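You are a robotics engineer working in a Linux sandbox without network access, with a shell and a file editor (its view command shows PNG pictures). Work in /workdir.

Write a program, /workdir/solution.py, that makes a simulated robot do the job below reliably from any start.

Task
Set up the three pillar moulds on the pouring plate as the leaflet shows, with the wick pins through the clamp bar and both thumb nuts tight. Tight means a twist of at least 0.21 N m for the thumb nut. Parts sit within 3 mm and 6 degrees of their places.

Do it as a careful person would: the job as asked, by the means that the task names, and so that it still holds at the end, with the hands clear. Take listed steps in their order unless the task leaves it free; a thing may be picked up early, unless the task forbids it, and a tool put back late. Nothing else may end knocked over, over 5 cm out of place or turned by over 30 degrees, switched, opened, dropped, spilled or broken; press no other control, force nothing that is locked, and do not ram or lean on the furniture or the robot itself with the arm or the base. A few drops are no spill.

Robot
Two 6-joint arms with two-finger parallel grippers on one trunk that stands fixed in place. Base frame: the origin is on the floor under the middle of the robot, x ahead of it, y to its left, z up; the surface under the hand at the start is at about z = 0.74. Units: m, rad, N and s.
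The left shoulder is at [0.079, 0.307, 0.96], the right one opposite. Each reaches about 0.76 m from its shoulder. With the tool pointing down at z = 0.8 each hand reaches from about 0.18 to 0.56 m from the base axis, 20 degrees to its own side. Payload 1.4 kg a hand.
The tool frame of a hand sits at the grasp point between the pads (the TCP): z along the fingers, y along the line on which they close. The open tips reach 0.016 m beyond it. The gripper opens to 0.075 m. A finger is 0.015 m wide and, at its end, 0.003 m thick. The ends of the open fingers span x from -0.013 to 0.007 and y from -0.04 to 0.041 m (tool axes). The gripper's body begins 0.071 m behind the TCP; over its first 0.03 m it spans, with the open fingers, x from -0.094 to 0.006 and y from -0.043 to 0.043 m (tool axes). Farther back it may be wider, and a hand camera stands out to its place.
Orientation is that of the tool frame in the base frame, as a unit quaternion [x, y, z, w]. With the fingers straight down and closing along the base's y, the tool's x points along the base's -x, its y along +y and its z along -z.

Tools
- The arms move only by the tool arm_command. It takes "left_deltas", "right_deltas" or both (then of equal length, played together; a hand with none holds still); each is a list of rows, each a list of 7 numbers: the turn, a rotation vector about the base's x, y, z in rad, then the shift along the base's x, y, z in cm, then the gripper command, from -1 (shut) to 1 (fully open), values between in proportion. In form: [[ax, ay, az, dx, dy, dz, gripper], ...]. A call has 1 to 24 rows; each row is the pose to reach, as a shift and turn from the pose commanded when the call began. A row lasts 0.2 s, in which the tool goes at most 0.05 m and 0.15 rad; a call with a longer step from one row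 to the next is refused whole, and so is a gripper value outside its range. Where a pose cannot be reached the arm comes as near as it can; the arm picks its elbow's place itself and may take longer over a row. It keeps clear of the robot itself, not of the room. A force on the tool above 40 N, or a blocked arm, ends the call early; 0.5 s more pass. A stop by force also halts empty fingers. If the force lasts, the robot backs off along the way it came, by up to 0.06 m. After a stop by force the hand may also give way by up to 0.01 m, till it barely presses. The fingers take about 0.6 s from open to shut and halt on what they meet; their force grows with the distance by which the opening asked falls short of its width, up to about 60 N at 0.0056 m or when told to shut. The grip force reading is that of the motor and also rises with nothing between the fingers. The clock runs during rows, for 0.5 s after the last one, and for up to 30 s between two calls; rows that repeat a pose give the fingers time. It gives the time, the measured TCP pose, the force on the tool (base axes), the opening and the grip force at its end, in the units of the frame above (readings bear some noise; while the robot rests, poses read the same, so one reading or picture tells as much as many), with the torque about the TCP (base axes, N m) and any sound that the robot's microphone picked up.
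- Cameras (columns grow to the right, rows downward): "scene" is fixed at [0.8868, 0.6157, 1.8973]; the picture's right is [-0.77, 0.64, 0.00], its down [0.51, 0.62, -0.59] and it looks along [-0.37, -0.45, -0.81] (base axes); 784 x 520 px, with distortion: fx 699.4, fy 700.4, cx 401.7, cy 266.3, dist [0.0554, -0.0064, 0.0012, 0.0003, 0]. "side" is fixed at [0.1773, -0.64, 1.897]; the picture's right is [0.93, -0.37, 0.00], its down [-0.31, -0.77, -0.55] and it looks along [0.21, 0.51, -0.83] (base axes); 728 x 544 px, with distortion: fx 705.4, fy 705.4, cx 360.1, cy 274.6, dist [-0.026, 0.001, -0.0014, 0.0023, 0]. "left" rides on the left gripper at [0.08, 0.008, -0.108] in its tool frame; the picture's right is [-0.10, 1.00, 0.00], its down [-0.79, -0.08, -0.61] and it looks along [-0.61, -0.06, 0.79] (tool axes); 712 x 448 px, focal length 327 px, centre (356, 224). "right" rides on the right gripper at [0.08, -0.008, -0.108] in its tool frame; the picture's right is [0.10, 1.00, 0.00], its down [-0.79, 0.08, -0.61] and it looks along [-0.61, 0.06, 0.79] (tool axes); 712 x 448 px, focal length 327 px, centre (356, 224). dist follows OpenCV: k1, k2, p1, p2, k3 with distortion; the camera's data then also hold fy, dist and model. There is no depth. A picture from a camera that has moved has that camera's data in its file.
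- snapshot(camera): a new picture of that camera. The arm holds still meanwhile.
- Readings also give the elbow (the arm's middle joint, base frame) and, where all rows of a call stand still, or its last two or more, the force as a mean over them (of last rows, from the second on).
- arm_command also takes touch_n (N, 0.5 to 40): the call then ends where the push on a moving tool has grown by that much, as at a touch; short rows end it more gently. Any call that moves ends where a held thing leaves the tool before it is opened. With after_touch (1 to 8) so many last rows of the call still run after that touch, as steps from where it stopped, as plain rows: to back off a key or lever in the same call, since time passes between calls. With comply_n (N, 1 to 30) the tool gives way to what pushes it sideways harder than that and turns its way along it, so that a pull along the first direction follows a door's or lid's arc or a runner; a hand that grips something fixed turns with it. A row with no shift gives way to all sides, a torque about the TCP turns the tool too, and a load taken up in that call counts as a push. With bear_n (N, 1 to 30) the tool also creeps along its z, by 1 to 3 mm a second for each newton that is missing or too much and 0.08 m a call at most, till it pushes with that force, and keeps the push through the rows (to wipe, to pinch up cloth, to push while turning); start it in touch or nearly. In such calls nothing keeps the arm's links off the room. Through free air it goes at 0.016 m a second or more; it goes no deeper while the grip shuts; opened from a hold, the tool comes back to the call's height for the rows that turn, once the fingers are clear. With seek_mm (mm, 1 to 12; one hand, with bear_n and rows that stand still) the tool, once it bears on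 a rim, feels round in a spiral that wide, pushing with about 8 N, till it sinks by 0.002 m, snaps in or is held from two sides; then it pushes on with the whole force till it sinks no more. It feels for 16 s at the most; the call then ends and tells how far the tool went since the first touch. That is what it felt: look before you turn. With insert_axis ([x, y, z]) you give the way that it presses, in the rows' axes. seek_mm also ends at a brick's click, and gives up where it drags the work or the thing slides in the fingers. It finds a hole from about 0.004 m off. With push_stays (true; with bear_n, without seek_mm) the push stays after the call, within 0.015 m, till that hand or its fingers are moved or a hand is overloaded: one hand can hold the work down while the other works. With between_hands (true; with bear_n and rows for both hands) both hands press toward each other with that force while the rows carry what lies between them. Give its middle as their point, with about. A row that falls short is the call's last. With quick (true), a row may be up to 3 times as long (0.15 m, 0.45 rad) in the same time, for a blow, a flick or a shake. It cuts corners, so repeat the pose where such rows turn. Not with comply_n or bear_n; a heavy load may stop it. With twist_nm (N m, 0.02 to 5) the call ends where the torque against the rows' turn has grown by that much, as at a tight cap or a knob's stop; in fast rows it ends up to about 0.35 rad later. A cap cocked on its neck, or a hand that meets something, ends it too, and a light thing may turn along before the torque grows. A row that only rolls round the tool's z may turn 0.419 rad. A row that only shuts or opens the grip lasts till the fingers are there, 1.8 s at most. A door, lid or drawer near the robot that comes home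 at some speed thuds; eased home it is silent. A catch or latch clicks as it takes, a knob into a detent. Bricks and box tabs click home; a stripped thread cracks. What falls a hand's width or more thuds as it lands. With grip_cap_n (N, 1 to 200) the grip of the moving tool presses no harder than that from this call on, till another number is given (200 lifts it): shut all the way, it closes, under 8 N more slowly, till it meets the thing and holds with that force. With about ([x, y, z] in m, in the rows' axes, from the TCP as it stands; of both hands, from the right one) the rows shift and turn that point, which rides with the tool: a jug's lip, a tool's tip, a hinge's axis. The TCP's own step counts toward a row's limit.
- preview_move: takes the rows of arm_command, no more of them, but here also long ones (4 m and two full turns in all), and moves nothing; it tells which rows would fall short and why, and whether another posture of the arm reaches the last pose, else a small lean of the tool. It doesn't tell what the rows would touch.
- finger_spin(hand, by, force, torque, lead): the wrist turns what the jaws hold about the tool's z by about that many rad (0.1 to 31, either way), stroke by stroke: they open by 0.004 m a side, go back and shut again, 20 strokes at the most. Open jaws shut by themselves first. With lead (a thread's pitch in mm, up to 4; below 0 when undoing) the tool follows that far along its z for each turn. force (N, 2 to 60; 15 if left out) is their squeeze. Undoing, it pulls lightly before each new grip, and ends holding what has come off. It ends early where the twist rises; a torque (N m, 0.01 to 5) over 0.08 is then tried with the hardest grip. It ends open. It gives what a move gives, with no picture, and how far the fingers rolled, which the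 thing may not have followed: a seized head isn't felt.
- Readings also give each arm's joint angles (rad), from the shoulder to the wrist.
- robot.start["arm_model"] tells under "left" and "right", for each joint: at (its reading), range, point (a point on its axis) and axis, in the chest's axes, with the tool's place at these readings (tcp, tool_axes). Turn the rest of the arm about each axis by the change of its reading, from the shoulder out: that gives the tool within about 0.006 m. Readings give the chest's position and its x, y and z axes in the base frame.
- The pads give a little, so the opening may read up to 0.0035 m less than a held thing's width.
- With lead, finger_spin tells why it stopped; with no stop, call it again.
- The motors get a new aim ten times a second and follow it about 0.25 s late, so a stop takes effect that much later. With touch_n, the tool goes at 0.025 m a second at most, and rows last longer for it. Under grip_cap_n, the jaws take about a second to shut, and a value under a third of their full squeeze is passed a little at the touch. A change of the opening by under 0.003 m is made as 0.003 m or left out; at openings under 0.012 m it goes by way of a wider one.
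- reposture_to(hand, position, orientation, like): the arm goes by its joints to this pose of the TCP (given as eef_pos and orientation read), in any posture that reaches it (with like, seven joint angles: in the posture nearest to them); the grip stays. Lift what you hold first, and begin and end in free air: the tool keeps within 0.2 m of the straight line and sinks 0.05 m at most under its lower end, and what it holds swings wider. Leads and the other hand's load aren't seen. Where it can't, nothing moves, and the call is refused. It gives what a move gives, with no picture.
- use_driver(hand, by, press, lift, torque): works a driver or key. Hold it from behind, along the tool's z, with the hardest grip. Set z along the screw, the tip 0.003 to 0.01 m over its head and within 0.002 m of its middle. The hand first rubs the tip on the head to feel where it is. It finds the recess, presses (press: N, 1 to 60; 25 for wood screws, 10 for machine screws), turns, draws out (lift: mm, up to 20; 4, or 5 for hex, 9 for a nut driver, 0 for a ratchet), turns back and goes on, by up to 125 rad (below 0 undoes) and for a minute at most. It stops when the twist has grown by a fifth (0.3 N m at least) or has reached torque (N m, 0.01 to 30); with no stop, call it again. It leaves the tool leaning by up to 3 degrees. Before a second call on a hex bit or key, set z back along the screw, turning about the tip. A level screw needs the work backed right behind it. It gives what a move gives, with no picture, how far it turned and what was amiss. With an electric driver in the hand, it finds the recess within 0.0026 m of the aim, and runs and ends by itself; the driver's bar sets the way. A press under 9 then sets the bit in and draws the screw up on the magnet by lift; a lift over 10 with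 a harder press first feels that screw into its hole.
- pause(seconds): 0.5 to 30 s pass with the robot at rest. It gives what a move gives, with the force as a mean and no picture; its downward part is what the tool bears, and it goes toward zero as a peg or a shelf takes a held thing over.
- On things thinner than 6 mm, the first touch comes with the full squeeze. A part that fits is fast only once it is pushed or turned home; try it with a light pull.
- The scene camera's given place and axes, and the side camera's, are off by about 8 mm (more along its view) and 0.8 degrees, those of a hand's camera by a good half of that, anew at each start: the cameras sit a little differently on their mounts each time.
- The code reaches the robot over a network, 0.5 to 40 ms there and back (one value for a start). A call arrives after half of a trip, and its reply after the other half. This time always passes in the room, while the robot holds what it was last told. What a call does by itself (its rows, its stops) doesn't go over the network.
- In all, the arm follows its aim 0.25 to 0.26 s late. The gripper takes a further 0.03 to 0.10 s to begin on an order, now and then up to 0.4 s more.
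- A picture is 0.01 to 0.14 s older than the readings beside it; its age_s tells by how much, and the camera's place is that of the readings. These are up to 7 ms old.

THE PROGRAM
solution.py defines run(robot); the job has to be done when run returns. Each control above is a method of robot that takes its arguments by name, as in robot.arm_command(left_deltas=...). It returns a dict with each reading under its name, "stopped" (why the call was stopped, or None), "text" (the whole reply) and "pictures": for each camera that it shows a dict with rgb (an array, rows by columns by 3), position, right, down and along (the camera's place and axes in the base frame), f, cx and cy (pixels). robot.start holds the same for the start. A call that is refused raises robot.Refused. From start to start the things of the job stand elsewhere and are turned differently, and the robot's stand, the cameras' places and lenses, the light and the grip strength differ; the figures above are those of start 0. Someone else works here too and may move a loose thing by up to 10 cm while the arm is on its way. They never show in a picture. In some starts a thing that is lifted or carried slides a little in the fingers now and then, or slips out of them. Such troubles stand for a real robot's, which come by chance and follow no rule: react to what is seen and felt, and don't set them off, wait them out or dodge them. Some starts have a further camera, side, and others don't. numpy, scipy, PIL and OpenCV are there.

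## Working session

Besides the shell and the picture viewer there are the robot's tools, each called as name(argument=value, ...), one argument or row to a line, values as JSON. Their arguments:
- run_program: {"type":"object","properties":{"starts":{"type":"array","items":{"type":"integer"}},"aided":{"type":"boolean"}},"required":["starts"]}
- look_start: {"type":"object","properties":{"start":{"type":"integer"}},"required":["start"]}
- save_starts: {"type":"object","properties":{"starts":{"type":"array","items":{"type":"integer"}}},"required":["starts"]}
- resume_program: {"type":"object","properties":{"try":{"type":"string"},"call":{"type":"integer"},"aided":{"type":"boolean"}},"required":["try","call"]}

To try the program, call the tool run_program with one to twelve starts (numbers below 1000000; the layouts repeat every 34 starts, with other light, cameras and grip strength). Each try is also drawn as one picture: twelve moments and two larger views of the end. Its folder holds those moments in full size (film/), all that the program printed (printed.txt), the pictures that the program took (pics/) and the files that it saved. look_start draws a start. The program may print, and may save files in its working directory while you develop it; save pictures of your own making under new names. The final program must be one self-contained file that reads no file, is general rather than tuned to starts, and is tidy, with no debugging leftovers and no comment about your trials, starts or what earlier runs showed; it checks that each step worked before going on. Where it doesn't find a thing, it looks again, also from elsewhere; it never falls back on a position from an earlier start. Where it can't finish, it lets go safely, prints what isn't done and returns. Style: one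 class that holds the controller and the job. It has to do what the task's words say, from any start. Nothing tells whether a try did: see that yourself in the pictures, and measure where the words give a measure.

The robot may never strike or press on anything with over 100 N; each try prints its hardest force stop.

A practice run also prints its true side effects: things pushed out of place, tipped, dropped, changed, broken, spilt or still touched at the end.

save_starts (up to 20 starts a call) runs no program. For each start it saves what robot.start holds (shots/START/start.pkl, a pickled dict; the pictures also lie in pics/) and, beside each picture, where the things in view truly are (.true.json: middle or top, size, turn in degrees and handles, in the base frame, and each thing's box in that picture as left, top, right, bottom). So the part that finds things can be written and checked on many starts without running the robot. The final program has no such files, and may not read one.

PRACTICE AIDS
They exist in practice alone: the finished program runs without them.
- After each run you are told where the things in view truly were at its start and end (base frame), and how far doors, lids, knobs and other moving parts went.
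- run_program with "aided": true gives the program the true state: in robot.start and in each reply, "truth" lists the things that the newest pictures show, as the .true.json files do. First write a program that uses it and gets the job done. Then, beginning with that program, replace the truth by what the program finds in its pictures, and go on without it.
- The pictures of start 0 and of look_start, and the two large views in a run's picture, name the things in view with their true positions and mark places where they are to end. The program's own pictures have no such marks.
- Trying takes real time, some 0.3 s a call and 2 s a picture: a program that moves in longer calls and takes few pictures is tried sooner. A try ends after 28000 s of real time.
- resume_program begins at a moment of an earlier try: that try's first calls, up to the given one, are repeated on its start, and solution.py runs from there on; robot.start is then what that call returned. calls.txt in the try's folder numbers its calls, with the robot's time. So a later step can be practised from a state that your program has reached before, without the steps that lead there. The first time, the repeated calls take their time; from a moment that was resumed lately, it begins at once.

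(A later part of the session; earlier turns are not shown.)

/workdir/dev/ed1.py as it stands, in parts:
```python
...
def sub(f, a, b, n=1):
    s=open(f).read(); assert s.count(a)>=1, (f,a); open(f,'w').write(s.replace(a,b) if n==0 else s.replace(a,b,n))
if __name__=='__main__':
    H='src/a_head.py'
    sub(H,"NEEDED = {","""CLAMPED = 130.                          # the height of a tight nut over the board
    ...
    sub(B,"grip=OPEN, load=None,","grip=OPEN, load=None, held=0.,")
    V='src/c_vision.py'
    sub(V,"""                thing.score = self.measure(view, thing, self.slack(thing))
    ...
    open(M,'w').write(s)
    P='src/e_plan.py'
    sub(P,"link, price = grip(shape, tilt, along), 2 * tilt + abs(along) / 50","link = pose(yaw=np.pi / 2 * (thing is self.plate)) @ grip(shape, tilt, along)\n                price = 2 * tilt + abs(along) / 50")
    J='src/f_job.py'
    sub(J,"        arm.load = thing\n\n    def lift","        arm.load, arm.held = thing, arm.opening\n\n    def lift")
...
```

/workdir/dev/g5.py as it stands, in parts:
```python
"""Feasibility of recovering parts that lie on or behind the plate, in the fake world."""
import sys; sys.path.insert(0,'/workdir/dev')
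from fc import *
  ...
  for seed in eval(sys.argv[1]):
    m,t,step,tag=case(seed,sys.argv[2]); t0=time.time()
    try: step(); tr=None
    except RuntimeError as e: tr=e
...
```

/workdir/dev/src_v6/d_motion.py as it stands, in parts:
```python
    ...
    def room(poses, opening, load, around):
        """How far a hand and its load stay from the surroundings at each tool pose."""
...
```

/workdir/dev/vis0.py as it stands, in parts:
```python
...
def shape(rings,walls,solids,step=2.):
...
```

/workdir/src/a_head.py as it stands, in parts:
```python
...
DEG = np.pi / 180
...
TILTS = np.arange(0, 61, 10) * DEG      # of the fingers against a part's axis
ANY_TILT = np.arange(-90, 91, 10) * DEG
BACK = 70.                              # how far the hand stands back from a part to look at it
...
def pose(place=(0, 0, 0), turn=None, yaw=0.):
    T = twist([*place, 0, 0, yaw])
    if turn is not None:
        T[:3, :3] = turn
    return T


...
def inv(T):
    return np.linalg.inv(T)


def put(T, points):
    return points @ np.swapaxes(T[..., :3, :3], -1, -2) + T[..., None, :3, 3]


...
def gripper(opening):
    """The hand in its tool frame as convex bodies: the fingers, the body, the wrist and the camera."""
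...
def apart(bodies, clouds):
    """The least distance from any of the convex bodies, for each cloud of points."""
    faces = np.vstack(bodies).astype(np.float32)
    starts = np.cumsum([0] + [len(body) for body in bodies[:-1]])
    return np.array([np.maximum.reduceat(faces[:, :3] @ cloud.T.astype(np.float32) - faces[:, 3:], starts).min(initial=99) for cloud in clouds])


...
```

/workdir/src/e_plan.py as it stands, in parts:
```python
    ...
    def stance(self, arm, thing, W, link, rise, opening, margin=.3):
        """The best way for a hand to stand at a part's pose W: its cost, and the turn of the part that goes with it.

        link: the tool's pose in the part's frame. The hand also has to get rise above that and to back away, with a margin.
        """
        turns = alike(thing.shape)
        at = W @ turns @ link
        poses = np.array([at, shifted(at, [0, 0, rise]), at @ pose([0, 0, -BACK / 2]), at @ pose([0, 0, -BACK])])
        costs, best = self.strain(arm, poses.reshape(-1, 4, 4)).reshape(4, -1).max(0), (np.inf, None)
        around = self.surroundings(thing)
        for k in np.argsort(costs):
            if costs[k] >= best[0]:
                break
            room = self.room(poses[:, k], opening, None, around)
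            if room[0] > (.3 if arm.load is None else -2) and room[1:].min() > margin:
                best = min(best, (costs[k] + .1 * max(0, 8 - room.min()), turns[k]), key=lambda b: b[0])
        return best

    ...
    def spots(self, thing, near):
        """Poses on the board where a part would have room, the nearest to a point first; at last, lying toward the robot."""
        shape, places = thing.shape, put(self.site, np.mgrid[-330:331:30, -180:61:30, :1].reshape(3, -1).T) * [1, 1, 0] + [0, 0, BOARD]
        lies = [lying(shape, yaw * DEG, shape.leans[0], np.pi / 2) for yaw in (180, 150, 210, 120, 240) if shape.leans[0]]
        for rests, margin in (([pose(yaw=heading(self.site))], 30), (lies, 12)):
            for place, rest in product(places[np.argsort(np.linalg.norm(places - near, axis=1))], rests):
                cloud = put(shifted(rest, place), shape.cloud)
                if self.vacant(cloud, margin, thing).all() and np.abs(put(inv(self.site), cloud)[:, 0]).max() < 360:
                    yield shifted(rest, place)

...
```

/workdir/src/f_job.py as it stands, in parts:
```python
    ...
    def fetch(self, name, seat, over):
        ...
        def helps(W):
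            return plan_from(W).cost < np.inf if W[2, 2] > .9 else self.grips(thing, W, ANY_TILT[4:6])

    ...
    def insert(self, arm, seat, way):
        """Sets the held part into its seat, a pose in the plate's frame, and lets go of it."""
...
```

```bash
cd /workdir; cat > dev/ed31.py <<'E'
import sys; sys.path.insert(0,'/workdir/dev')
from ed1 import sub
H,V,P,J='src/a_head.py','src/c_vision.py','src/e_plan.py','src/f_job.py'
sub(H,"ANY_TILT = np.arange(-90, 91, 10) * DEG","ANY_TILT = np.arange(-140, 141, 10) * DEG")
sub(J,"ANY_TILT[4:6]","-TILTS[4:6]")
sub(P,"""            if turn is not None:
""","""            if turn is not None and apart(gripper(opening).faces, [put(inv(link), shape.cloud)]) > 1:
""")
sub(P,"for yaw in (180, 150, 210, 120, 240)","for yaw in (180, 150, 210, 120, 240, 90, 270)")
E
python3 dev/ed31.py; export OMP_NUM_THREADS=1 OPENBLAS_NUM_THREADS=1; (timeout 560 python3 dev/g5.py "[2,4,9,10,11,21]" pin > dev/o1.txt 2>&1 &); timeout 560 python3 dev/g5.py "[28,29,32,35,38]" pin > dev/o2.txt 2>&1; sleep 25; cat dev/o1.txt dev/o2.txt
```

```text
2 L28 [-96.  78.] [586. 176.] yaw 33 lean 104 cpu 34 OK wpL100 wpR-50 wpL10
4 L24 [-84. 106.] [623. 232.] yaw 29 lean 96 cpu 25 OK wpL130 wpL70 wpL10
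9 L14 [-70.  43.] [566. 111.] yaw 280 lean 100 cpu 7 FAIL 0 the wick pin is out of reach 
10 L26 [-103.   81.] [592. 285.] yaw 54 lean 102 cpu 22 OK wpL100 wpL-50 wpL0
11 L4 [-30.  42.] [546. 233.] yaw 10 lean 112 cpu 29 OK wpL120 wpL-50 wpL0
18 L30 [-118.  -12.] [403. 372.] yaw 30 lean 90 cpu 4 FAIL 0 the wick pin is out of reach 
19 L20 [-43. -13.] [453. 183.] yaw 22 lean 78 cpu 18 OK wpL70 wpL60
28 L22 [-73.  70.] [529. 212.] yaw 12 lean 112 cpu 34 OK wpL100 wpR-50 wpL0
29 L31 [-76.  28.] [486. 256.] yaw 95 lean 94 cpu 15 FAIL 1 the wick pin is out of reach 
32 L29 [-101.  105.] [518. 291.] yaw 348 lean 96 cpu 25 OK wpL120 wpL70 wpL0
35 L3 [-51.  99.] [517. 301.] yaw 341 lean 86 cpu 26 OK wpL110 wpL-50 wpL0
38 L8 [-73.  99.] [606. 260.] yaw 14 lean 82 cpu 23 OK wpL110 wpL-60 wpL0
```

```bash
cd /workdir; pkill -f g5.py; cat > dev/ed32.py <<'E'
import sys; sys.path.insert(0,'/workdir/dev')
from ed1 import sub
H,V,P,J='src/a_head.py','src/c_vision.py','src/e_plan.py','src/f_job.py'
sub(P,"if room[0] > (.3 if arm.load is None else -2) and","if room[0] > (.3 - min(self.mishaps, 2.3) if arm.load is None else -2) and")
sub(P,"""and to back away, with a margin.
""","""and to back away, with a margin.
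        At the part itself the fingers may graze what is near, if they hold it already or after mishaps.
""")
sub('dev/g5.py',"t0=time.time()\n    try","t0=time.time(); m.mishaps=int(sys.argv[3])\n    try")
E
python3 dev/ed32.py; export OMP_NUM_THREADS=1 OPENBLAS_NUM_THREADS=1; (timeout 560 python3 dev/g5.py "[9,29,18,21,15,16,17]" pin 3 > dev/o1.txt 2>&1 &); timeout 560 python3 dev/g5.py "range(100,124)" tube 3 > dev/o2.txt 2>&1; sleep 25; cat dev/o1.txt dev/o2.txt
```

```text
9 L14 [-70.  43.] [566. 111.] yaw 280 lean 100 cpu 48 FAIL 14 the wick pin is out of reach wpR-50 wpR-50 wpL110
29 L31 [-76.  28.] [486. 256.] yaw 95 lean 94 cpu 10 OK wpL60 wpL20
18 L30 [-118.  -12.] [403. 372.] yaw 30 lean 90 cpu 5 FAIL 0 the wick pin is out of reach 
21 L10 [-25.  61.] [555. 173.] yaw 32 lean 114 cpu 37 OK wpL120 wpL-50 wpL20
15 L31 [-51.  -1.] [457. 231.] yaw 16 lean 82 cpu 10 OK wpL80 wpL0
16 L18 [-56. -44.] [454. 330.] yaw 125 lean 112 cpu 9 OK wpL-60 wpL10
17 L25 [-66.  35.] [450. 296.] yaw 133 lean 74 cpu 10 OK wpL-40 wpL10
100 L26 [-53.  57.] [568. 235.] yaw 68 lean 100 cpu 1 FAIL 0 the hexagon tube is out of reach 
101 L10 [-149.   73.] [573. 296.] yaw 213 lean 82 cpu 5 OK htL-50 htL10
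102 L15 [-2. 80.] [581. 200.] yaw 107 lean 90 cpu 1 FAIL 0 the hexagon tube is out of reach 
103 L18 [-99.  59.] [556. 374.] yaw 158 lean 76 cpu 1 FAIL 0 the hexagon tube is out of reach 
104 L23 [-78.  68.] [575. 372.] yaw 265 lean 90 cpu 2 FAIL 0 the hexagon tube is out of reach 
105 L9 [-40.  65.] [519. 139.] yaw 72 lean 98 cpu 1 FAIL 0 the hexagon tube is out of reach 
106 L18 [-83. -53.] [445. 358.] yaw 94 lean 94 cpu 2 OK htL60
107 L3 [-148.   61.] [483. 399.] yaw 352 lean 100 cpu 4 OK htL-60 htL10
108 L0 [-42. 110.] [623.  90.] yaw 67 lean 90 cpu 1 FAIL 0 the hexagon tube is out of reach 
109 L18 [-39.  68.] [565. 314.] yaw 119 lean 82 cpu 1 FAIL 0 the hexagon tube is out of reach 
110 L20 [-73.  61.] [528. 210.] yaw 181 lean 68 cpu 5 OK htL-60 htL0
111 L16 [-50.  62.] [564. 331.] yaw 28 lean 100 cpu 4 OK htL-60 htL10
112 L6 [-45.  76.] [568. 190.] yaw 6 lean 98 cpu 12 OK htL-80 htL-40 htL10
113 L9 [-43. 110.] [564. 144.] yaw 179 lean 90 cpu 1 FAIL 0 the hexagon tube is out of reach 
114 L5 [-73.  92.] [593. 255.] yaw 39 lean 90 cpu 1 FAIL 0 the hexagon tube is out of reach 
115 L21 [-77.  85.] [539. 207.] yaw 318 lean 94 cpu 1 FAIL 0 the hexagon tube is out of reach 
116 L8 [-77. 103.] [611. 264.] yaw 342 lean 90 cpu 1 FAIL 0 the hexagon tube is out of reach 
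117 L4 [-75.  93.] [597. 278.] yaw 304 lean 90 cpu 1 FAIL 0 the hexagon tube is out of reach 
118 L13 [-65. -54.] [354. 295.] yaw 242 lean 106 cpu 9 OK htL-100 htL60
119 L14 [-15.  79.] [602.  56.] yaw 52 lean 94 cpu 5 OK htL80 htL60
120 L11 [-27. 107.] [520. 266.] yaw 232 lean 90 cpu 2 FAIL 0 the hexagon tube is out of reach 
121 L9 [-98.  80.] [532. 198.] yaw 209 lean 82 cpu 1 FAIL 0 the hexagon tube is out of reach 
122 L29 [-84.  94.] [507. 274.] yaw 333 lean 90 cpu 1 FAIL 0 the hexagon tube is out of reach 
123 L0 [-46.  78.] [592.  93.] yaw 332 lean 98 cpu 1 FAIL 0 the hexagon tube is out of reach 
```

```bash
cd /workdir; ls; wc -l src/*.py; cat dev/mk.sh; cat dev/x2.py; ls runs | tail -5; nproc
```

```text
dev
pics
runs
shots
solution.py
src
start0
v
  318 src/a_head.py
  157 src/b_belief.py
  437 src/c_vision.py
  189 src/d_motion.py
   80 src/e_plan.py
  402 src/f_job.py
  214 src/z_dev.py
 1797 total
#!/bin/bash
# usage: mk.sh experiment-file
cd /workdir; cat src/[a-y]_*.py src/z_dev.py $1 > solution.py; python3 -c "import ast;ast.parse(open('/workdir/solution.py').read())"


def run(robot):
    Dev.start(robot).go()
049_start55
049_start57
049_start62
049_start66
050_start66
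2
```

```bash
cd /workdir; cat src/a_head.py src/b_belief.py
```

```text
"""Sets up the pillar mould rack: seals, wick pins, tubes, clamp bar, collars and thumb nuts.

Lengths are in mm, angles in rad, poses are 4 x 4 matrices. The hand cameras measure each part by
fitting its edges. One Kalman filter holds the parts' poses together with the errors of the arms
and of the camera mounts, so every picture also calibrates the arm that took it.
"""
from functools import cache, partial
from itertools import product
from types import SimpleNamespace as Record

import cv2
import numpy as np
from scipy.ndimage import gaussian_filter1d
from scipy.sparse.csgraph import dijkstra
from scipy.spatial import ConvexHull, KDTree
from scipy.spatial.transform import Rotation

HANDS = ('left', 'right')
JOINTS = [0, 1, 3, 4, 5, 6]             # the six real joints among the seven readings
FRICTION = np.array([4, 8, 6, 4, 6, 4]) / 1000      # by how much each joint trails its command
STIFFNESS = np.array([80, 80, 80, 10, 10, 10])      # of the joints, in N m per rad
DEG = np.pi / 180
BOARD = 751.                            # the height of the work board
OPEN = 75.
POCKETS = {'hexagon': (6, 26, -78), 'round': (0, 28, 0), 'square': (4, 24, 78)}   # sides, half width, place
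STUDS = (-130, 130)
STUD_TOP = 142.5
CLAMPED = 130.                          # the height of a tight nut over the board
# height: of the seat, catches: the heights above it where the part meets a guide, over: from where it comes down,
# aside: from where the seat is first seen, feel: by how many degrees it is rocked to find its guides,
# force: that pushes it home, rock: whether it is rocked meanwhile, short and lean: by how many mm and degrees it may stay off
SEATS = {name: Record(**dict(zip(('height', 'catches', 'over', 'aside', 'feel', 'force', 'rock', 'short', 'lean'), numbers)))
         for name, numbers in dict(seal=(12, [5], 22, 0, 0, 4, 1, 1.6, 2.5), pin=(24, [8], 35, 0, 0, 5, 0, 2, 6),
                                   tube=(24, [8], 118, -45, 0, 10, 1, 2, 3), bar=(109, [33.5, 23], 48, -45, 1.2, 7, 0, 2, 2),
                                   collar=(121, [21.5], 38, 0, 0, 0, 0, 3, 4), nut=(135, [7.5], 25, 0, 0, 6, 0, 5.8, 4)).items()}
NEEDED = {'plate': 1, 'wick pin': 3, 'clamp bar': 1, 'collar': 2, 'thumb nut': 2,
          **{f'{form} {part}': 1 for form in POCKETS for part in ('seal', 'tube')}}
FINGER_OUTLINE = np.array([[-36.9, .3, -28.5], [-14, -.7, -.1], [-5.7, -.7, 8.7], [-2.1, -.2, 14.6], [5.7, .1, 14.6],
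                           [7.8, 1.7, 13.1], [8.8, 4.7, -8.9], [9.6, 6.7, -19.7], [9.2, 20.8, -52]])
GOOD, SURE = .72, .9                    # how clearly a part's edges show, against the camera's usual
FAINT = .1                              # by how much the dark plate's edges show less
HUES = {'round seal': 178, 'hexagon seal': 27, 'square seal': 340, 'clamp bar': 18, 'thumb nut': 43}
TRUNK = np.array([[1, 0, 0, 163], [0, 1, 0, 420], [0, -1, 0, 420], [0, 0, 1, 852.]])
LEAFLET = np.array([[0, -1, 0, -145], [0, 0, 1, 290.]])      # the space behind the plate, in the plate's frame
LANE = np.array([[0, -110, 0.]])        # a point of the board in front of the plate, in the plate's frame
STEP, FINE = 7.5 * DEG, 4 * DEG         # by how much a loose and a snug nut are turned in a row
SNUG, TIGHT = .15, .33                  # torques in N m, the second with a margin for the joints' friction
TILTS = np.arange(0, 61, 10) * DEG      # of the fingers against a part's axis
ANY_TILT = np.arange(-140, 141, 10) * DEG
BACK = 70.                              # how far the hand stands back from a part to look at it
PAD = np.array([2.3, 0, 11])             # the point of the tool frame that is put on a part's axis


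def require(condition, trouble):
    if not condition:
        raise RuntimeError(trouble)


def seen(thing):
    return thing.score is not None and thing.score > GOOD


def pose(place=(0, 0, 0), turn=None, yaw=0.):
    T = twist([*place, 0, 0, yaw])
    if turn is not None:
        T[:3, :3] = turn
    return T


def twist(x):
    """The pose, or poses, for rows of a shift and a rotation vector."""
    x = np.array(x, float)
    T = np.tile(np.eye(4), x.shape[:-1] + (1, 1))
    T[..., :3, :3] = Rotation.from_rotvec(x[..., 3:]).as_matrix()
    T[..., :3, 3] = x[..., :3]
    return T


def inv(T):
    return np.linalg.inv(T)


def put(T, points):
    return points @ np.swapaxes(T[..., :3, :3], -1, -2) + T[..., None, :3, 3]


def shifted(T, by):
    return pose(by) @ T


def gap(A, B):
    """The shift and the rotation vector that lead from pose A to pose B, in the outer frame's axes."""
    turn = Rotation.from_matrix(B[..., :3, :3] @ np.swapaxes(A[..., :3, :3], -1, -2))
    return np.concatenate([B[..., :3, 3] - A[..., :3, 3], turn.as_rotvec()], -1)


def moved(T, by):
    """The inverse of gap: T shifted and turned about its own origin."""
    return pose(T[:3, 3] + by[:3], Rotation.from_rotvec(by[3:]).as_matrix() @ T[:3, :3])


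def skew(v):
    return np.array([[0, -v[2], v[1]], [v[2], 0, -v[0]], [-v[1], v[0], 0]])


def adjoint(T):
    R = T[:3, :3]
    return np.block([[R, skew(T[:3, 3]) @ R], [np.zeros((3, 3)), R]])


def spread(across, up, tilt, turn):
    """A pose covariance from standard deviations in mm and degrees."""
    return np.diag(np.square([across, across, up, tilt * DEG, tilt * DEG, turn * DEG]))


def pointing(tilt, yaw):
    """The tool's orientation with the fingers tilted from straight down toward the heading yaw."""
    return Rotation.from_euler('ZY', [yaw, np.pi - tilt]).as_matrix()


def grip(shape, tilt):
    """The tool's pose in the frame of a part that it holds, with the fingers closing along the part's y."""
    T = pose(turn=pointing(tilt, 0)) @ pose(-PAD)
    return shifted(T, [0, 0, shape.tips - put(T, gripper(0).cloud[:8])[:, 2].min()])


def resample(curve, steps, shares):
    """The points of a curve at shares of its length, which is the sum of the steps between its points."""
    length = np.r_[0, np.cumsum(steps + 1e-6)]
    return np.transpose([np.interp(shares * length[-1], length, column) for column in curve.T])


def alike(shape):
    """The moves that leave a part as it is."""
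    count = shape.sides or 24
    turns = twist(np.outer(np.arange(count) * 2 * np.pi / count, np.eye(6)[5]))
    return np.vstack([turns, turns @ twist([*2 * shape.middle, np.pi, 0, 0])]) if shape.flips else turns


def lying(shape, yaw, lean, roll):
    """The pose of a part that leans toward the heading yaw, with its middle over the origin and its lowest point level with it."""
    T = pose(turn=Rotation.from_euler('ZYZ', [yaw, lean, roll]).as_matrix()) @ pose(-shape.middle)
    return shifted(T, [0, 0, -put(T, shape.cloud)[:, 2].min()])


def heading(T):
    return np.arctan2(T[1, 0], T[0, 0])


def upright(T):
    """The pose of a part that stands on the board under T."""
    return pose([*T[:2, 3], BOARD], yaw=heading(T))


def flats(sides):
    angle = (np.arange(sides or 24) + (sides == 6) / 2) * 2 * np.pi / (sides or 24)
    return np.c_[np.cos(angle), np.sin(angle)]


def corners(sides, half, x):
    N, h = flats(sides), np.resize(half, sides)
    return np.array([np.linalg.solve(N[[i - 1, i]], h[[i - 1, i]]) for i in range(sides)]) + [x, 0]


def line(a, b, step):
    """Samples of an edge: rows of a point, the edge's direction and the length that the sample stands for."""
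    a, b = np.array(a, float), np.array(b, float)
    length = np.linalg.norm(b - a)
    n = max(2, int(length / step))
    return np.c_[a + (np.arange(n)[:, None] + .5) / n * (b - a), np.tile([*(b - a) / length, length / n], (n, 1))]


def ring(sides, half, z, x=0, step=2.):
    if sides:
        C = np.c_[corners(sides, half, x), np.full(sides, z)]
        return np.vstack([line(C[i - 1], C[i], step) for i in range(sides)])
    n = max(12, int(2 * np.pi * half / step))
    c, s = np.cos(np.arange(n) * 2 * np.pi / n), np.sin(np.arange(n) * 2 * np.pi / n)
    return np.c_[x + half * c, half * s, np.full(n, z), -s, c, 0 * c, np.full(n, 2 * np.pi * half / n)]


def prism(sides, half, z0, z1, x=0):
    """The faces of an upright prism: rows of the outward normal and the offset."""
    N = flats(sides)
    return np.vstack([np.c_[N, np.zeros(len(N)), np.resize(half, len(N)) + N[:, 0] * x], [0, 0, 1, z1], [0, 0, -1, -z0]])


def model(rings, walls, solids, soft=False, flips=False, holds=((0, 0, 0, 0),), leans=(0, 16, 32), **facts):
    """A part's look and bulk. Its origin is the middle of its underside.

    rings: level edges (sides, half width, z, x), walls: (sides, half width, z0, z1, x),
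    solids: a wall's numbers and the half width and floor of a hole in it, or None,
    flips: whether both its ends are alike, holds: where the fingers may take it (x, y, z, turn),
    leans: by how many degrees it may lean after a fall.
    """
    edges = [ring(*r, step=2. if np.max(r[1]) < 100 else 5.) for r in rings]
    edges += [line([*c, z0], [*c, z1], 2.) for sides, half, z0, z1, x in walls if sides for c in corners(sides, half, x)]
    bodies = [(prism(*s[:5]), s[5] and prism(s[0], s[5][0], s[5][1], s[3] + 1, s[4])) for s in solids]
    cloud = np.vstack([ring(sides, half, z, x, 9.)[::6 if np.max(half) < 5 else 1, :3] for sides, half, z0, z1, x, _ in solids
                       for z in np.linspace(z0, z1, 2 + int((z1 - z0) / (5 if np.max(half) < 5 else 20)))])
    middle = (cloud.min(0) + cloud.max(0)) / 2
    return Record(edges=np.vstack(edges), rods=[w[1:] for w in walls if not w[0]], bodies=bodies, cloud=cloud,
                  feet=np.array([[x, 0, 0.] for x in np.array([-1, 1]) * (cloud[:, 0].max() if facts['sides'] else 0)]),
                  holds=[pose(hold[:3], yaw=hold[3]) for hold in holds], soft=soft, flips=flips, leans=np.array(leans) * DEG,
                  middle=middle, radius=np.linalg.norm(cloud - middle, axis=1).max(), **facts)


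def kit():
    """The models of the parts.

    sides: symmetry (0 is round), width: across the grip, tips: the fingertips' height in the grip,
    tone: points that show the part's colour.
    """
    parts = {}
    rings, walls = [(4, (149.6, 44.6), .5, 0), (4, (149.6, 44.6), 11.6, 0)], []
    solids = [(4, (149.8, 44.8), 0, 12, 0, None)]
    for form, (n, a, x) in POCKETS.items():
        rim, boss = a + .45 + 3.15 * (np.cos(np.pi / n) if n else 1), a - 5.9
        rings += [(n, rim, 12, x), (n, rim, 16.9, x), (n, a + .45, 15.5, x), (n, a + .45, 12, x)]
        solids += [(n, rim, 12, 15.5, x, (a + .45, 0)), (n, rim, 15.5, 17, x, (a + 1.8, 0))]
        parts[form + ' seal'] = model(
            [(n, half, z, 0) for half, z in ((a, .8), (a, 11.7), (boss, 12), (boss, 18.4), (boss - 1.5, 20), (13.65, 20),
                                             (12.45, 18.8), (12.45, 12))],
            [(n, a, .8, 11.7, 0), (n, boss, 12, 18.4, 0)],
            [(n, a, .8, 11.7, 0, None), (n, boss, 11.7, 18.4, 0, (12.45, 12)), (n, boss - 1.5, 18.4, 20, 0, (13.65, 12))],
            sides=n, width=2 * boss, tips=12.9, soft=True, tone=ring(n, a - 3, 12)[:, :3])
        parts[form + ' tube'] = model(
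            [(n, a - 3, 0, 0), (n, a - 3, 85, 0), (n, a - 5.5, 84.8, 0)], [(n, a - 3, 0, 85, 0)],
            [(n, a - 3, 0, 85, 0, (a - 5.5, -1))], sides=n, width=2 * a - 6, tips=54, flips=True, leans=(90, 76, 58, 40, 20, 0),
            tone=ring(n, a - 3, 60)[:, :3])
    for x in STUDS:
        rings += [(0, 3.9, 12, x), (0, 2.9, STUD_TOP, x)]
        walls += [(0, 3.95, 12, 140, x)]
        solids += [(0, 4, 12, 140.5, x, None), (0, 2.9, 140.5, STUD_TOP, x, None)]
    parts['plate'] = model(rings, walls, solids, sides=1, width=60, tips=3, holds=[(0, 59, 0, np.pi / 2)],
                           tone=line([-145, 38, 12], [145, 38, 12], 9)[:, :3])
    parts['wick pin'] = model([(0, 11.8, .2, 0), (0, 12, 4.4, 0)], [(0, 1.5, 4.4, 107, 0)],
                              [(0, 12, 0, 4.4, 0, None), (0, 1.5, 4.4, 108, 0, None)],
                              sides=0, width=3, tips=42, holds=[(0, 0, z, 0) for z in (0, -14, 14, 30, 48)],
                              leans=(96, 110, 84, 66, 44, 20, 0), tone=ring(0, 7, 4.4)[:, :3])
    parts['clamp bar'] = model(
        [(4, (150, 11), 0, 0), (4, (150, 11), 12, 0)] + [(0, 4.55, 12, x) for x in STUDS]
        + [(0, 2.8, 12, x) for _, _, x in POCKETS.values()], [(4, (150, 11), 0, 12, 0)], [(4, (150, 11), 0, 12, 0, None)],
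        sides=2, width=22, tips=2, holds=[(x, 0, 0, 0) for x in (0, -30, 30)], tone=line([-145, 7, 12], [145, 7, 12], 9)[:, :3])
    parts['collar'] = model([(0, 11, .2, 0), (0, 11, 9, 0), (0, 4.4, 8.1, 0)], [(0, 11, 0, 9, 0)],
                            [(0, 11, 0, 8.1, 0, (4.4, -1)), (0, 11, 8.1, 9, 0, (5.5, -1))],
                            sides=0, width=22, tips=1.5, tone=ring(0, 8, 9)[:, :3])
    parts['thumb nut'] = model([(0, 14.7, 4, 0), (0, 14.7, 14, 0), (0, 13.7, 15.1, 0), (0, 4.3, 15, 0), (0, 9.3, 0, 0)],
                               [(0, 14.7, 4, 14, 0)],
                               [(0, 9.3, 0, 4, 0, None), (0, 14.7, 4, 14, 0, None), (0, 13.7, 14, 15, 0, None)],
                               sides=0, width=29, tips=3, tone=ring(0, 9, 15)[:, :3])
    return parts


def squeezed(shape, ratio):
    """The model of a soft part that the fingers have narrowed along its y."""
    def narrow(faces):
        faces = faces / [1, ratio, 1, 1]
        return faces / np.linalg.norm(faces[:, :3], axis=1)[:, None]

    edges = shape.edges * [1, ratio, 1, 1, ratio, 1, 1]
    edges[:, 3:6] /= np.linalg.norm(edges[:, 3:6], axis=1)[:, None]
    bodies = [(narrow(body), None if hole is None else narrow(hole)) for body, hole in shape.bodies]
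    return Record(**{**vars(shape), 'edges': edges, 'rods': [], 'bodies': bodies})


@cache
def gripper(opening):
    """The hand in its tool frame as convex bodies: the fingers, the body, the wrist and the camera."""
    def slab(*rows):
        return [(x, y, z) for z, x0, x1, y0, y1 in rows for x in (x0, x1) for y in (y0, y1)]

    knee = (-19, -32, 10, 0, 8)
    finger = [slab((14.6, -2.2, 5.8, 0, 2.5), (11, -5, 8, 0, 3.3), knee),
              slab(knee, (-42, -60, 10, 0, 18), (-54, -95, 10, 0, 24), (-71, -95, 10, 0, 25))]
    pieces = [(np.array(p) + [0, opening / 2, 0]) * [1, side, 1] for side in (-1, 1) for p in finger]
    pieces += [slab((-62, -94, 7, -43, 43), (-110, -94, 7, -43, 43)), slab((-110, -80, -8, -36, 36), (-205, -80, -8, -36, 36)),
               slab((-105, 0, 70, -12, 12), (-128, 0, 70, -12, 12)),
               slab((-97, 90, 91, -22, 22), (-118, 66, 109, -22, 22), (-139, 84, 85, -22, 22))]
    faces = [np.unique(ConvexHull(p).equations.round(6), axis=0) * [1, 1, 1, -1] for p in pieces]
    edges = np.vstack([line(*(FINGER_OUTLINE[i:i + 2] + [0, opening / 2, 0]) * [1, side, 1], 2.)
                       for side in (-1, 1) for i in range(len(FINGER_OUTLINE) - 1)])
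    return Record(faces=faces, bodies=[(f + [0, 0, 0, 1.2], None) for f in faces[:5]], cloud=np.vstack(pieces), edges=edges,
                  rods=[], middle=np.array([-40., 0, -45]), radius=120.)


def apart(bodies, clouds):
    """The least distance from any of the convex bodies, for each cloud of points."""
    faces = np.vstack(bodies).astype(np.float32)
    starts = np.cumsum([0] + [len(body) for body in bodies[:-1]])
    return np.array([np.maximum.reduceat(faces[:, :3] @ cloud.T.astype(np.float32) - faces[:, 3:], starts).min(initial=99) for cloud in clouds])


def carried(T, faces):
    """The faces of a body that has been moved to the pose T."""
    normals = faces[:, :3] @ T[:3, :3].T
    return np.c_[normals, faces[:, 3] + normals @ T[:3, 3]]


def crossing(faces, grow, points, eye):
    """The stretch of each line of sight, from its point (0) to the eye (1), that lies inside a convex body."""
    a = points @ faces[:, :3].T - faces[:, 3] - grow
    d = faces[:, :3] @ eye - faces[:, 3] - grow - a
    t = -a / np.where(np.abs(d) < 1e-9, 1e-9, d)
    return np.where(d <= -1e-9, t, 0).max(1), np.where(d > -1e-9, t, 1).min(1)


def hidden(shape, points, eye):
    result = np.zeros(len(points), bool)
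    for body, hole in shape.bodies:
        enter, leave = crossing(body, -.3, points, eye)
        hit = leave > enter
        if hole is not None and hit.any():
            first, last = crossing(hole, .3, points[hit], eye)
            hit[hit] = (first > enter[hit] + 1e-6) | (last < leave[hit] - 1e-6)
        result |= hit
    return result


class MouldRack:
    """The controller and the job."""

    def __init__(self, robot):
        self.robot, self.reply = robot, robot.start
        self.kit = kit()
        self.P = np.zeros((0, 0))
        self.nodes, self.things = [], []
        self.arms = {hand: self.make_arm(hand) for hand in HANDS}
        self.plate = self.site = None
        self.lost, self.strayed, self.done, self.shaken = [], set(), set(), False
        self.dice, self.mishaps = np.random.default_rng(0), 0

    # ---- The filter: a tree of uncertain poses ----

    def add_node(self, T, parent, covariance, **facts):
        n = len(self.P)
        self.P = np.pad(self.P, (0, 6))
        self.P[n:, n:] = covariance
        self.nodes.append(Record(T=T, parent=parent, block=slice(n, n + 6), **facts))
        return self.nodes[-1]

    def add_thing(self, name, T, covariance):
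        self.things.append(self.add_node(T, None, covariance, name=name, shape=self.kit[name], score=None,
                                         placed=None, astray=False, snug=False, tries=0))
        return self.things[-1]

    def forget(self, thing):
        """Marks a thing that has left its place to be searched for."""
        W = self.where(thing)
        if thing is self.plate:
            self.reset(thing, upright(W), None, self.resting(10, 5))
            thing.astray = True
        else:
            self.things = [t for t in self.things if t is not thing]
            self.lost.append(W[:3, 3])
        self.strayed.add(thing.name)

    @staticmethod
    def resting(across, turn, T=np.eye(4)):
        """The covariance of a thing that rests at the pose T and may have been pushed about."""
        A = np.kron(np.eye(2), T[:3, :3].T)
        return A @ spread(across, .15, .1, turn) @ A.T

    def reset(self, node, T, parent, covariance):
        """Forgets what was known of a node and gives it a pose relative to a parent."""
        node.T, node.parent = T, parent
        self.P[node.block] = self.P[:, node.block] = 0
        self.P[node.block, node.block] = covariance

    def locate(self, node):
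        """A node's pose in the base frame, and how it changes in its own axes with the filter's state."""
        J = np.zeros((6, len(self.P)))
        if node is None:
            return np.eye(4), J
        T, J = self.locate(node.parent)
        if hasattr(node, 'hand'):
            arm = self.arms[node.hand]
            F, rates = self.forward(arm, arm.q + arm.offset.T)
            link = inv(arm.foot) @ F
            T, J = T @ link, adjoint(inv(link)) @ J
            J[:, arm.offset.block] = np.kron(np.eye(2), F[:3, :3].T) @ rates
        J = adjoint(inv(node.T)) @ J
        J[:, node.block] += np.eye(6)
        return T @ node.T, J

    def where(self, node):
        return self.locate(node)[0]

    def correct(self, G, H, pull):
        """A Kalman update by a measurement of G x with information H and information vector pull."""
        K = self.P @ G.T @ inv(np.eye(6) + H @ G @ self.P @ G.T)
        x = K @ pull
        self.P -= K @ H @ G @ self.P
        self.P = (self.P + self.P.T) / 2
        for node in self.nodes:
            node.T = node.T + x[node.block] if node.T.ndim == 1 else node.T @ twist(x[node.block])

    # ---- The arms ----

    def make_arm(self, hand):
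        spec, chest = self.reply['arm_model'][hand], 1000 * np.array(self.reply['chest position'])
        points = 1000 * np.array(spec['point'])[JOINTS] + chest
        axes = np.array(spec['axis'])[JOINTS]
        axes /= np.linalg.norm(axes, axis=1)[:, None]
        screws = np.zeros((6, 4, 4))
        for K, axis, point in zip(screws, axes, points):
            K[:3, :3], K[:3, 3] = skew(axis), np.cross(point, axis)
        tool = pose(1000 * np.array(spec['tcp']) + chest, Rotation.from_matrix(np.transpose(spec['tool_axes'])).as_matrix())
        arm = Record(hand=hand, points=points, axes=axes, screws=screws, zero=np.array(spec['at'])[JOINTS], zero_tool=tool,
                     limits=np.array(spec['range'])[JOINTS].T, foot=pose(points[0]), grip=OPEN, load=None, held=0.,
                     mounted=False, adrift=False, clarity=.6, sag=np.zeros(6), friction=FRICTION.copy())
        arm.limits[0, 2] = .4       # the elbow never comes straight
        self.read(arm)
        arm.aim = arm.seen_at = arm.reading
        picture = self.reply['pictures'][hand]
        camera = pose(1000 * np.array(picture['position']), Rotation.from_matrix(
            np.c_[picture['right'], picture['down'], picture['along']]).as_matrix())
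        arm.offset = self.add_node(np.zeros(6), None, np.diag(np.square([.7, .8, .8, 1.8, 1.8, 1.8])) * DEG ** 2)
        arm.base = self.add_node(arm.foot, None, spread(6, 4, .5, .5))
        arm.tool = self.add_node(np.eye(4), arm.base, spread(.5, .5, .12, .12), hand=hand)
        arm.camera = self.add_node(inv(arm.reading) @ camera, arm.tool, spread(4, 6, .6, .4))
        return arm

    def other(self, arm):
        return self.arms[HANDS[arm.hand == 'left']]

    def read(self, arm):
        r, hand = self.reply, arm.hand
        arm.reading = pose(1000 * np.array(r[hand + '_eef_pos']), Rotation.from_quat(r[hand + '_orientation']).as_matrix())
        arm.q = self.backward(arm, arm.reading, np.array(r[hand + '_joint angles'])[JOINTS], arm.limits + [[-1], [1]], 2)[0]
        arm.opening = 1000 * r[hand + '_width']

    @staticmethod
    def forward(arm, q):
        """The tool's pose for joint angles q, and its rates of shift and turn for each joint."""
        T, points, axes = np.tile(np.eye(4), q.shape[:-1] + (1, 1)), [], []
        for i, K in enumerate(arm.screws):
            points.append(T[..., :3, :3] @ arm.points[i] + T[..., :3, 3])
            axes.append(T[..., :3, :3] @ arm.axes[i])
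            angle = (q[..., i] - arm.zero[i])[..., None, None]
            T = T @ (np.eye(4) + np.sin(angle) * K + (1 - np.cos(angle)) * (K @ K))
        T = T @ arm.zero_tool
        points, axes = np.stack(points, -2), np.stack(axes, -2)
        return T, np.swapaxes(np.concatenate([np.cross(axes, T[..., None, :3, 3] - points), axes], -1), -1, -2)

    def backward(self, arm, T, q, limits, rounds):
        """Joint angles for poses T, from the guess q on, and by how much they miss."""
        weight = np.array([1, 1, 1, 200, 200, 200.])
        for _ in range(rounds):
            F, rates = self.forward(arm, q)
            J = rates * weight[:, None]
            step = np.linalg.solve(np.swapaxes(J, -1, -2) @ J + 10 * np.eye(6),
                                   np.swapaxes(J, -1, -2) @ (gap(F, T) * weight)[..., None])[..., 0]
            q = np.clip(q + step / np.maximum(1, np.abs(step).max(-1, keepdims=True) / .5), *limits)
        return q, np.linalg.norm(gap(self.forward(arm, q)[0], T) * weight, axis=-1)

    def true_pose(self, arm, q):
        """Where the tool truly is at joint readings q."""
        return arm.base.T @ inv(arm.foot) @ self.forward(arm, q + arm.offset.T)[0] @ arm.tool.T

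    def joints_for(self, arm, T, guess=None):
        """The joint readings at which the tool truly is at T, and the joints' leeway there, which is 0 out of reach.

        The limits hold both for the readings and for the joints' true angles.
        """
        rounds = 6
        if guess is None:
            out = T[..., :2, 3] - arm.points[0, :2]
            guess = [0, .4, 1.5, .8, 1.57, 0] + np.arctan2(out[..., 1:], out[..., :1]) * np.eye(6)[0] * arm.axes[0, 2]
            rounds = 14
        q, miss = self.backward(arm, arm.foot @ inv(arm.base.T) @ T @ inv(arm.tool.T), guess + arm.offset.T, arm.limits + arm.offset.T, rounds)
        true, short = self.backward(arm, T, q, arm.limits, 5)
        both = np.stack([q - arm.offset.T, true])
        return both[0], np.minimum(both - arm.limits[0], arm.limits[1] - both).min(0) * (np.maximum(miss, short) < 1)[..., None]
```

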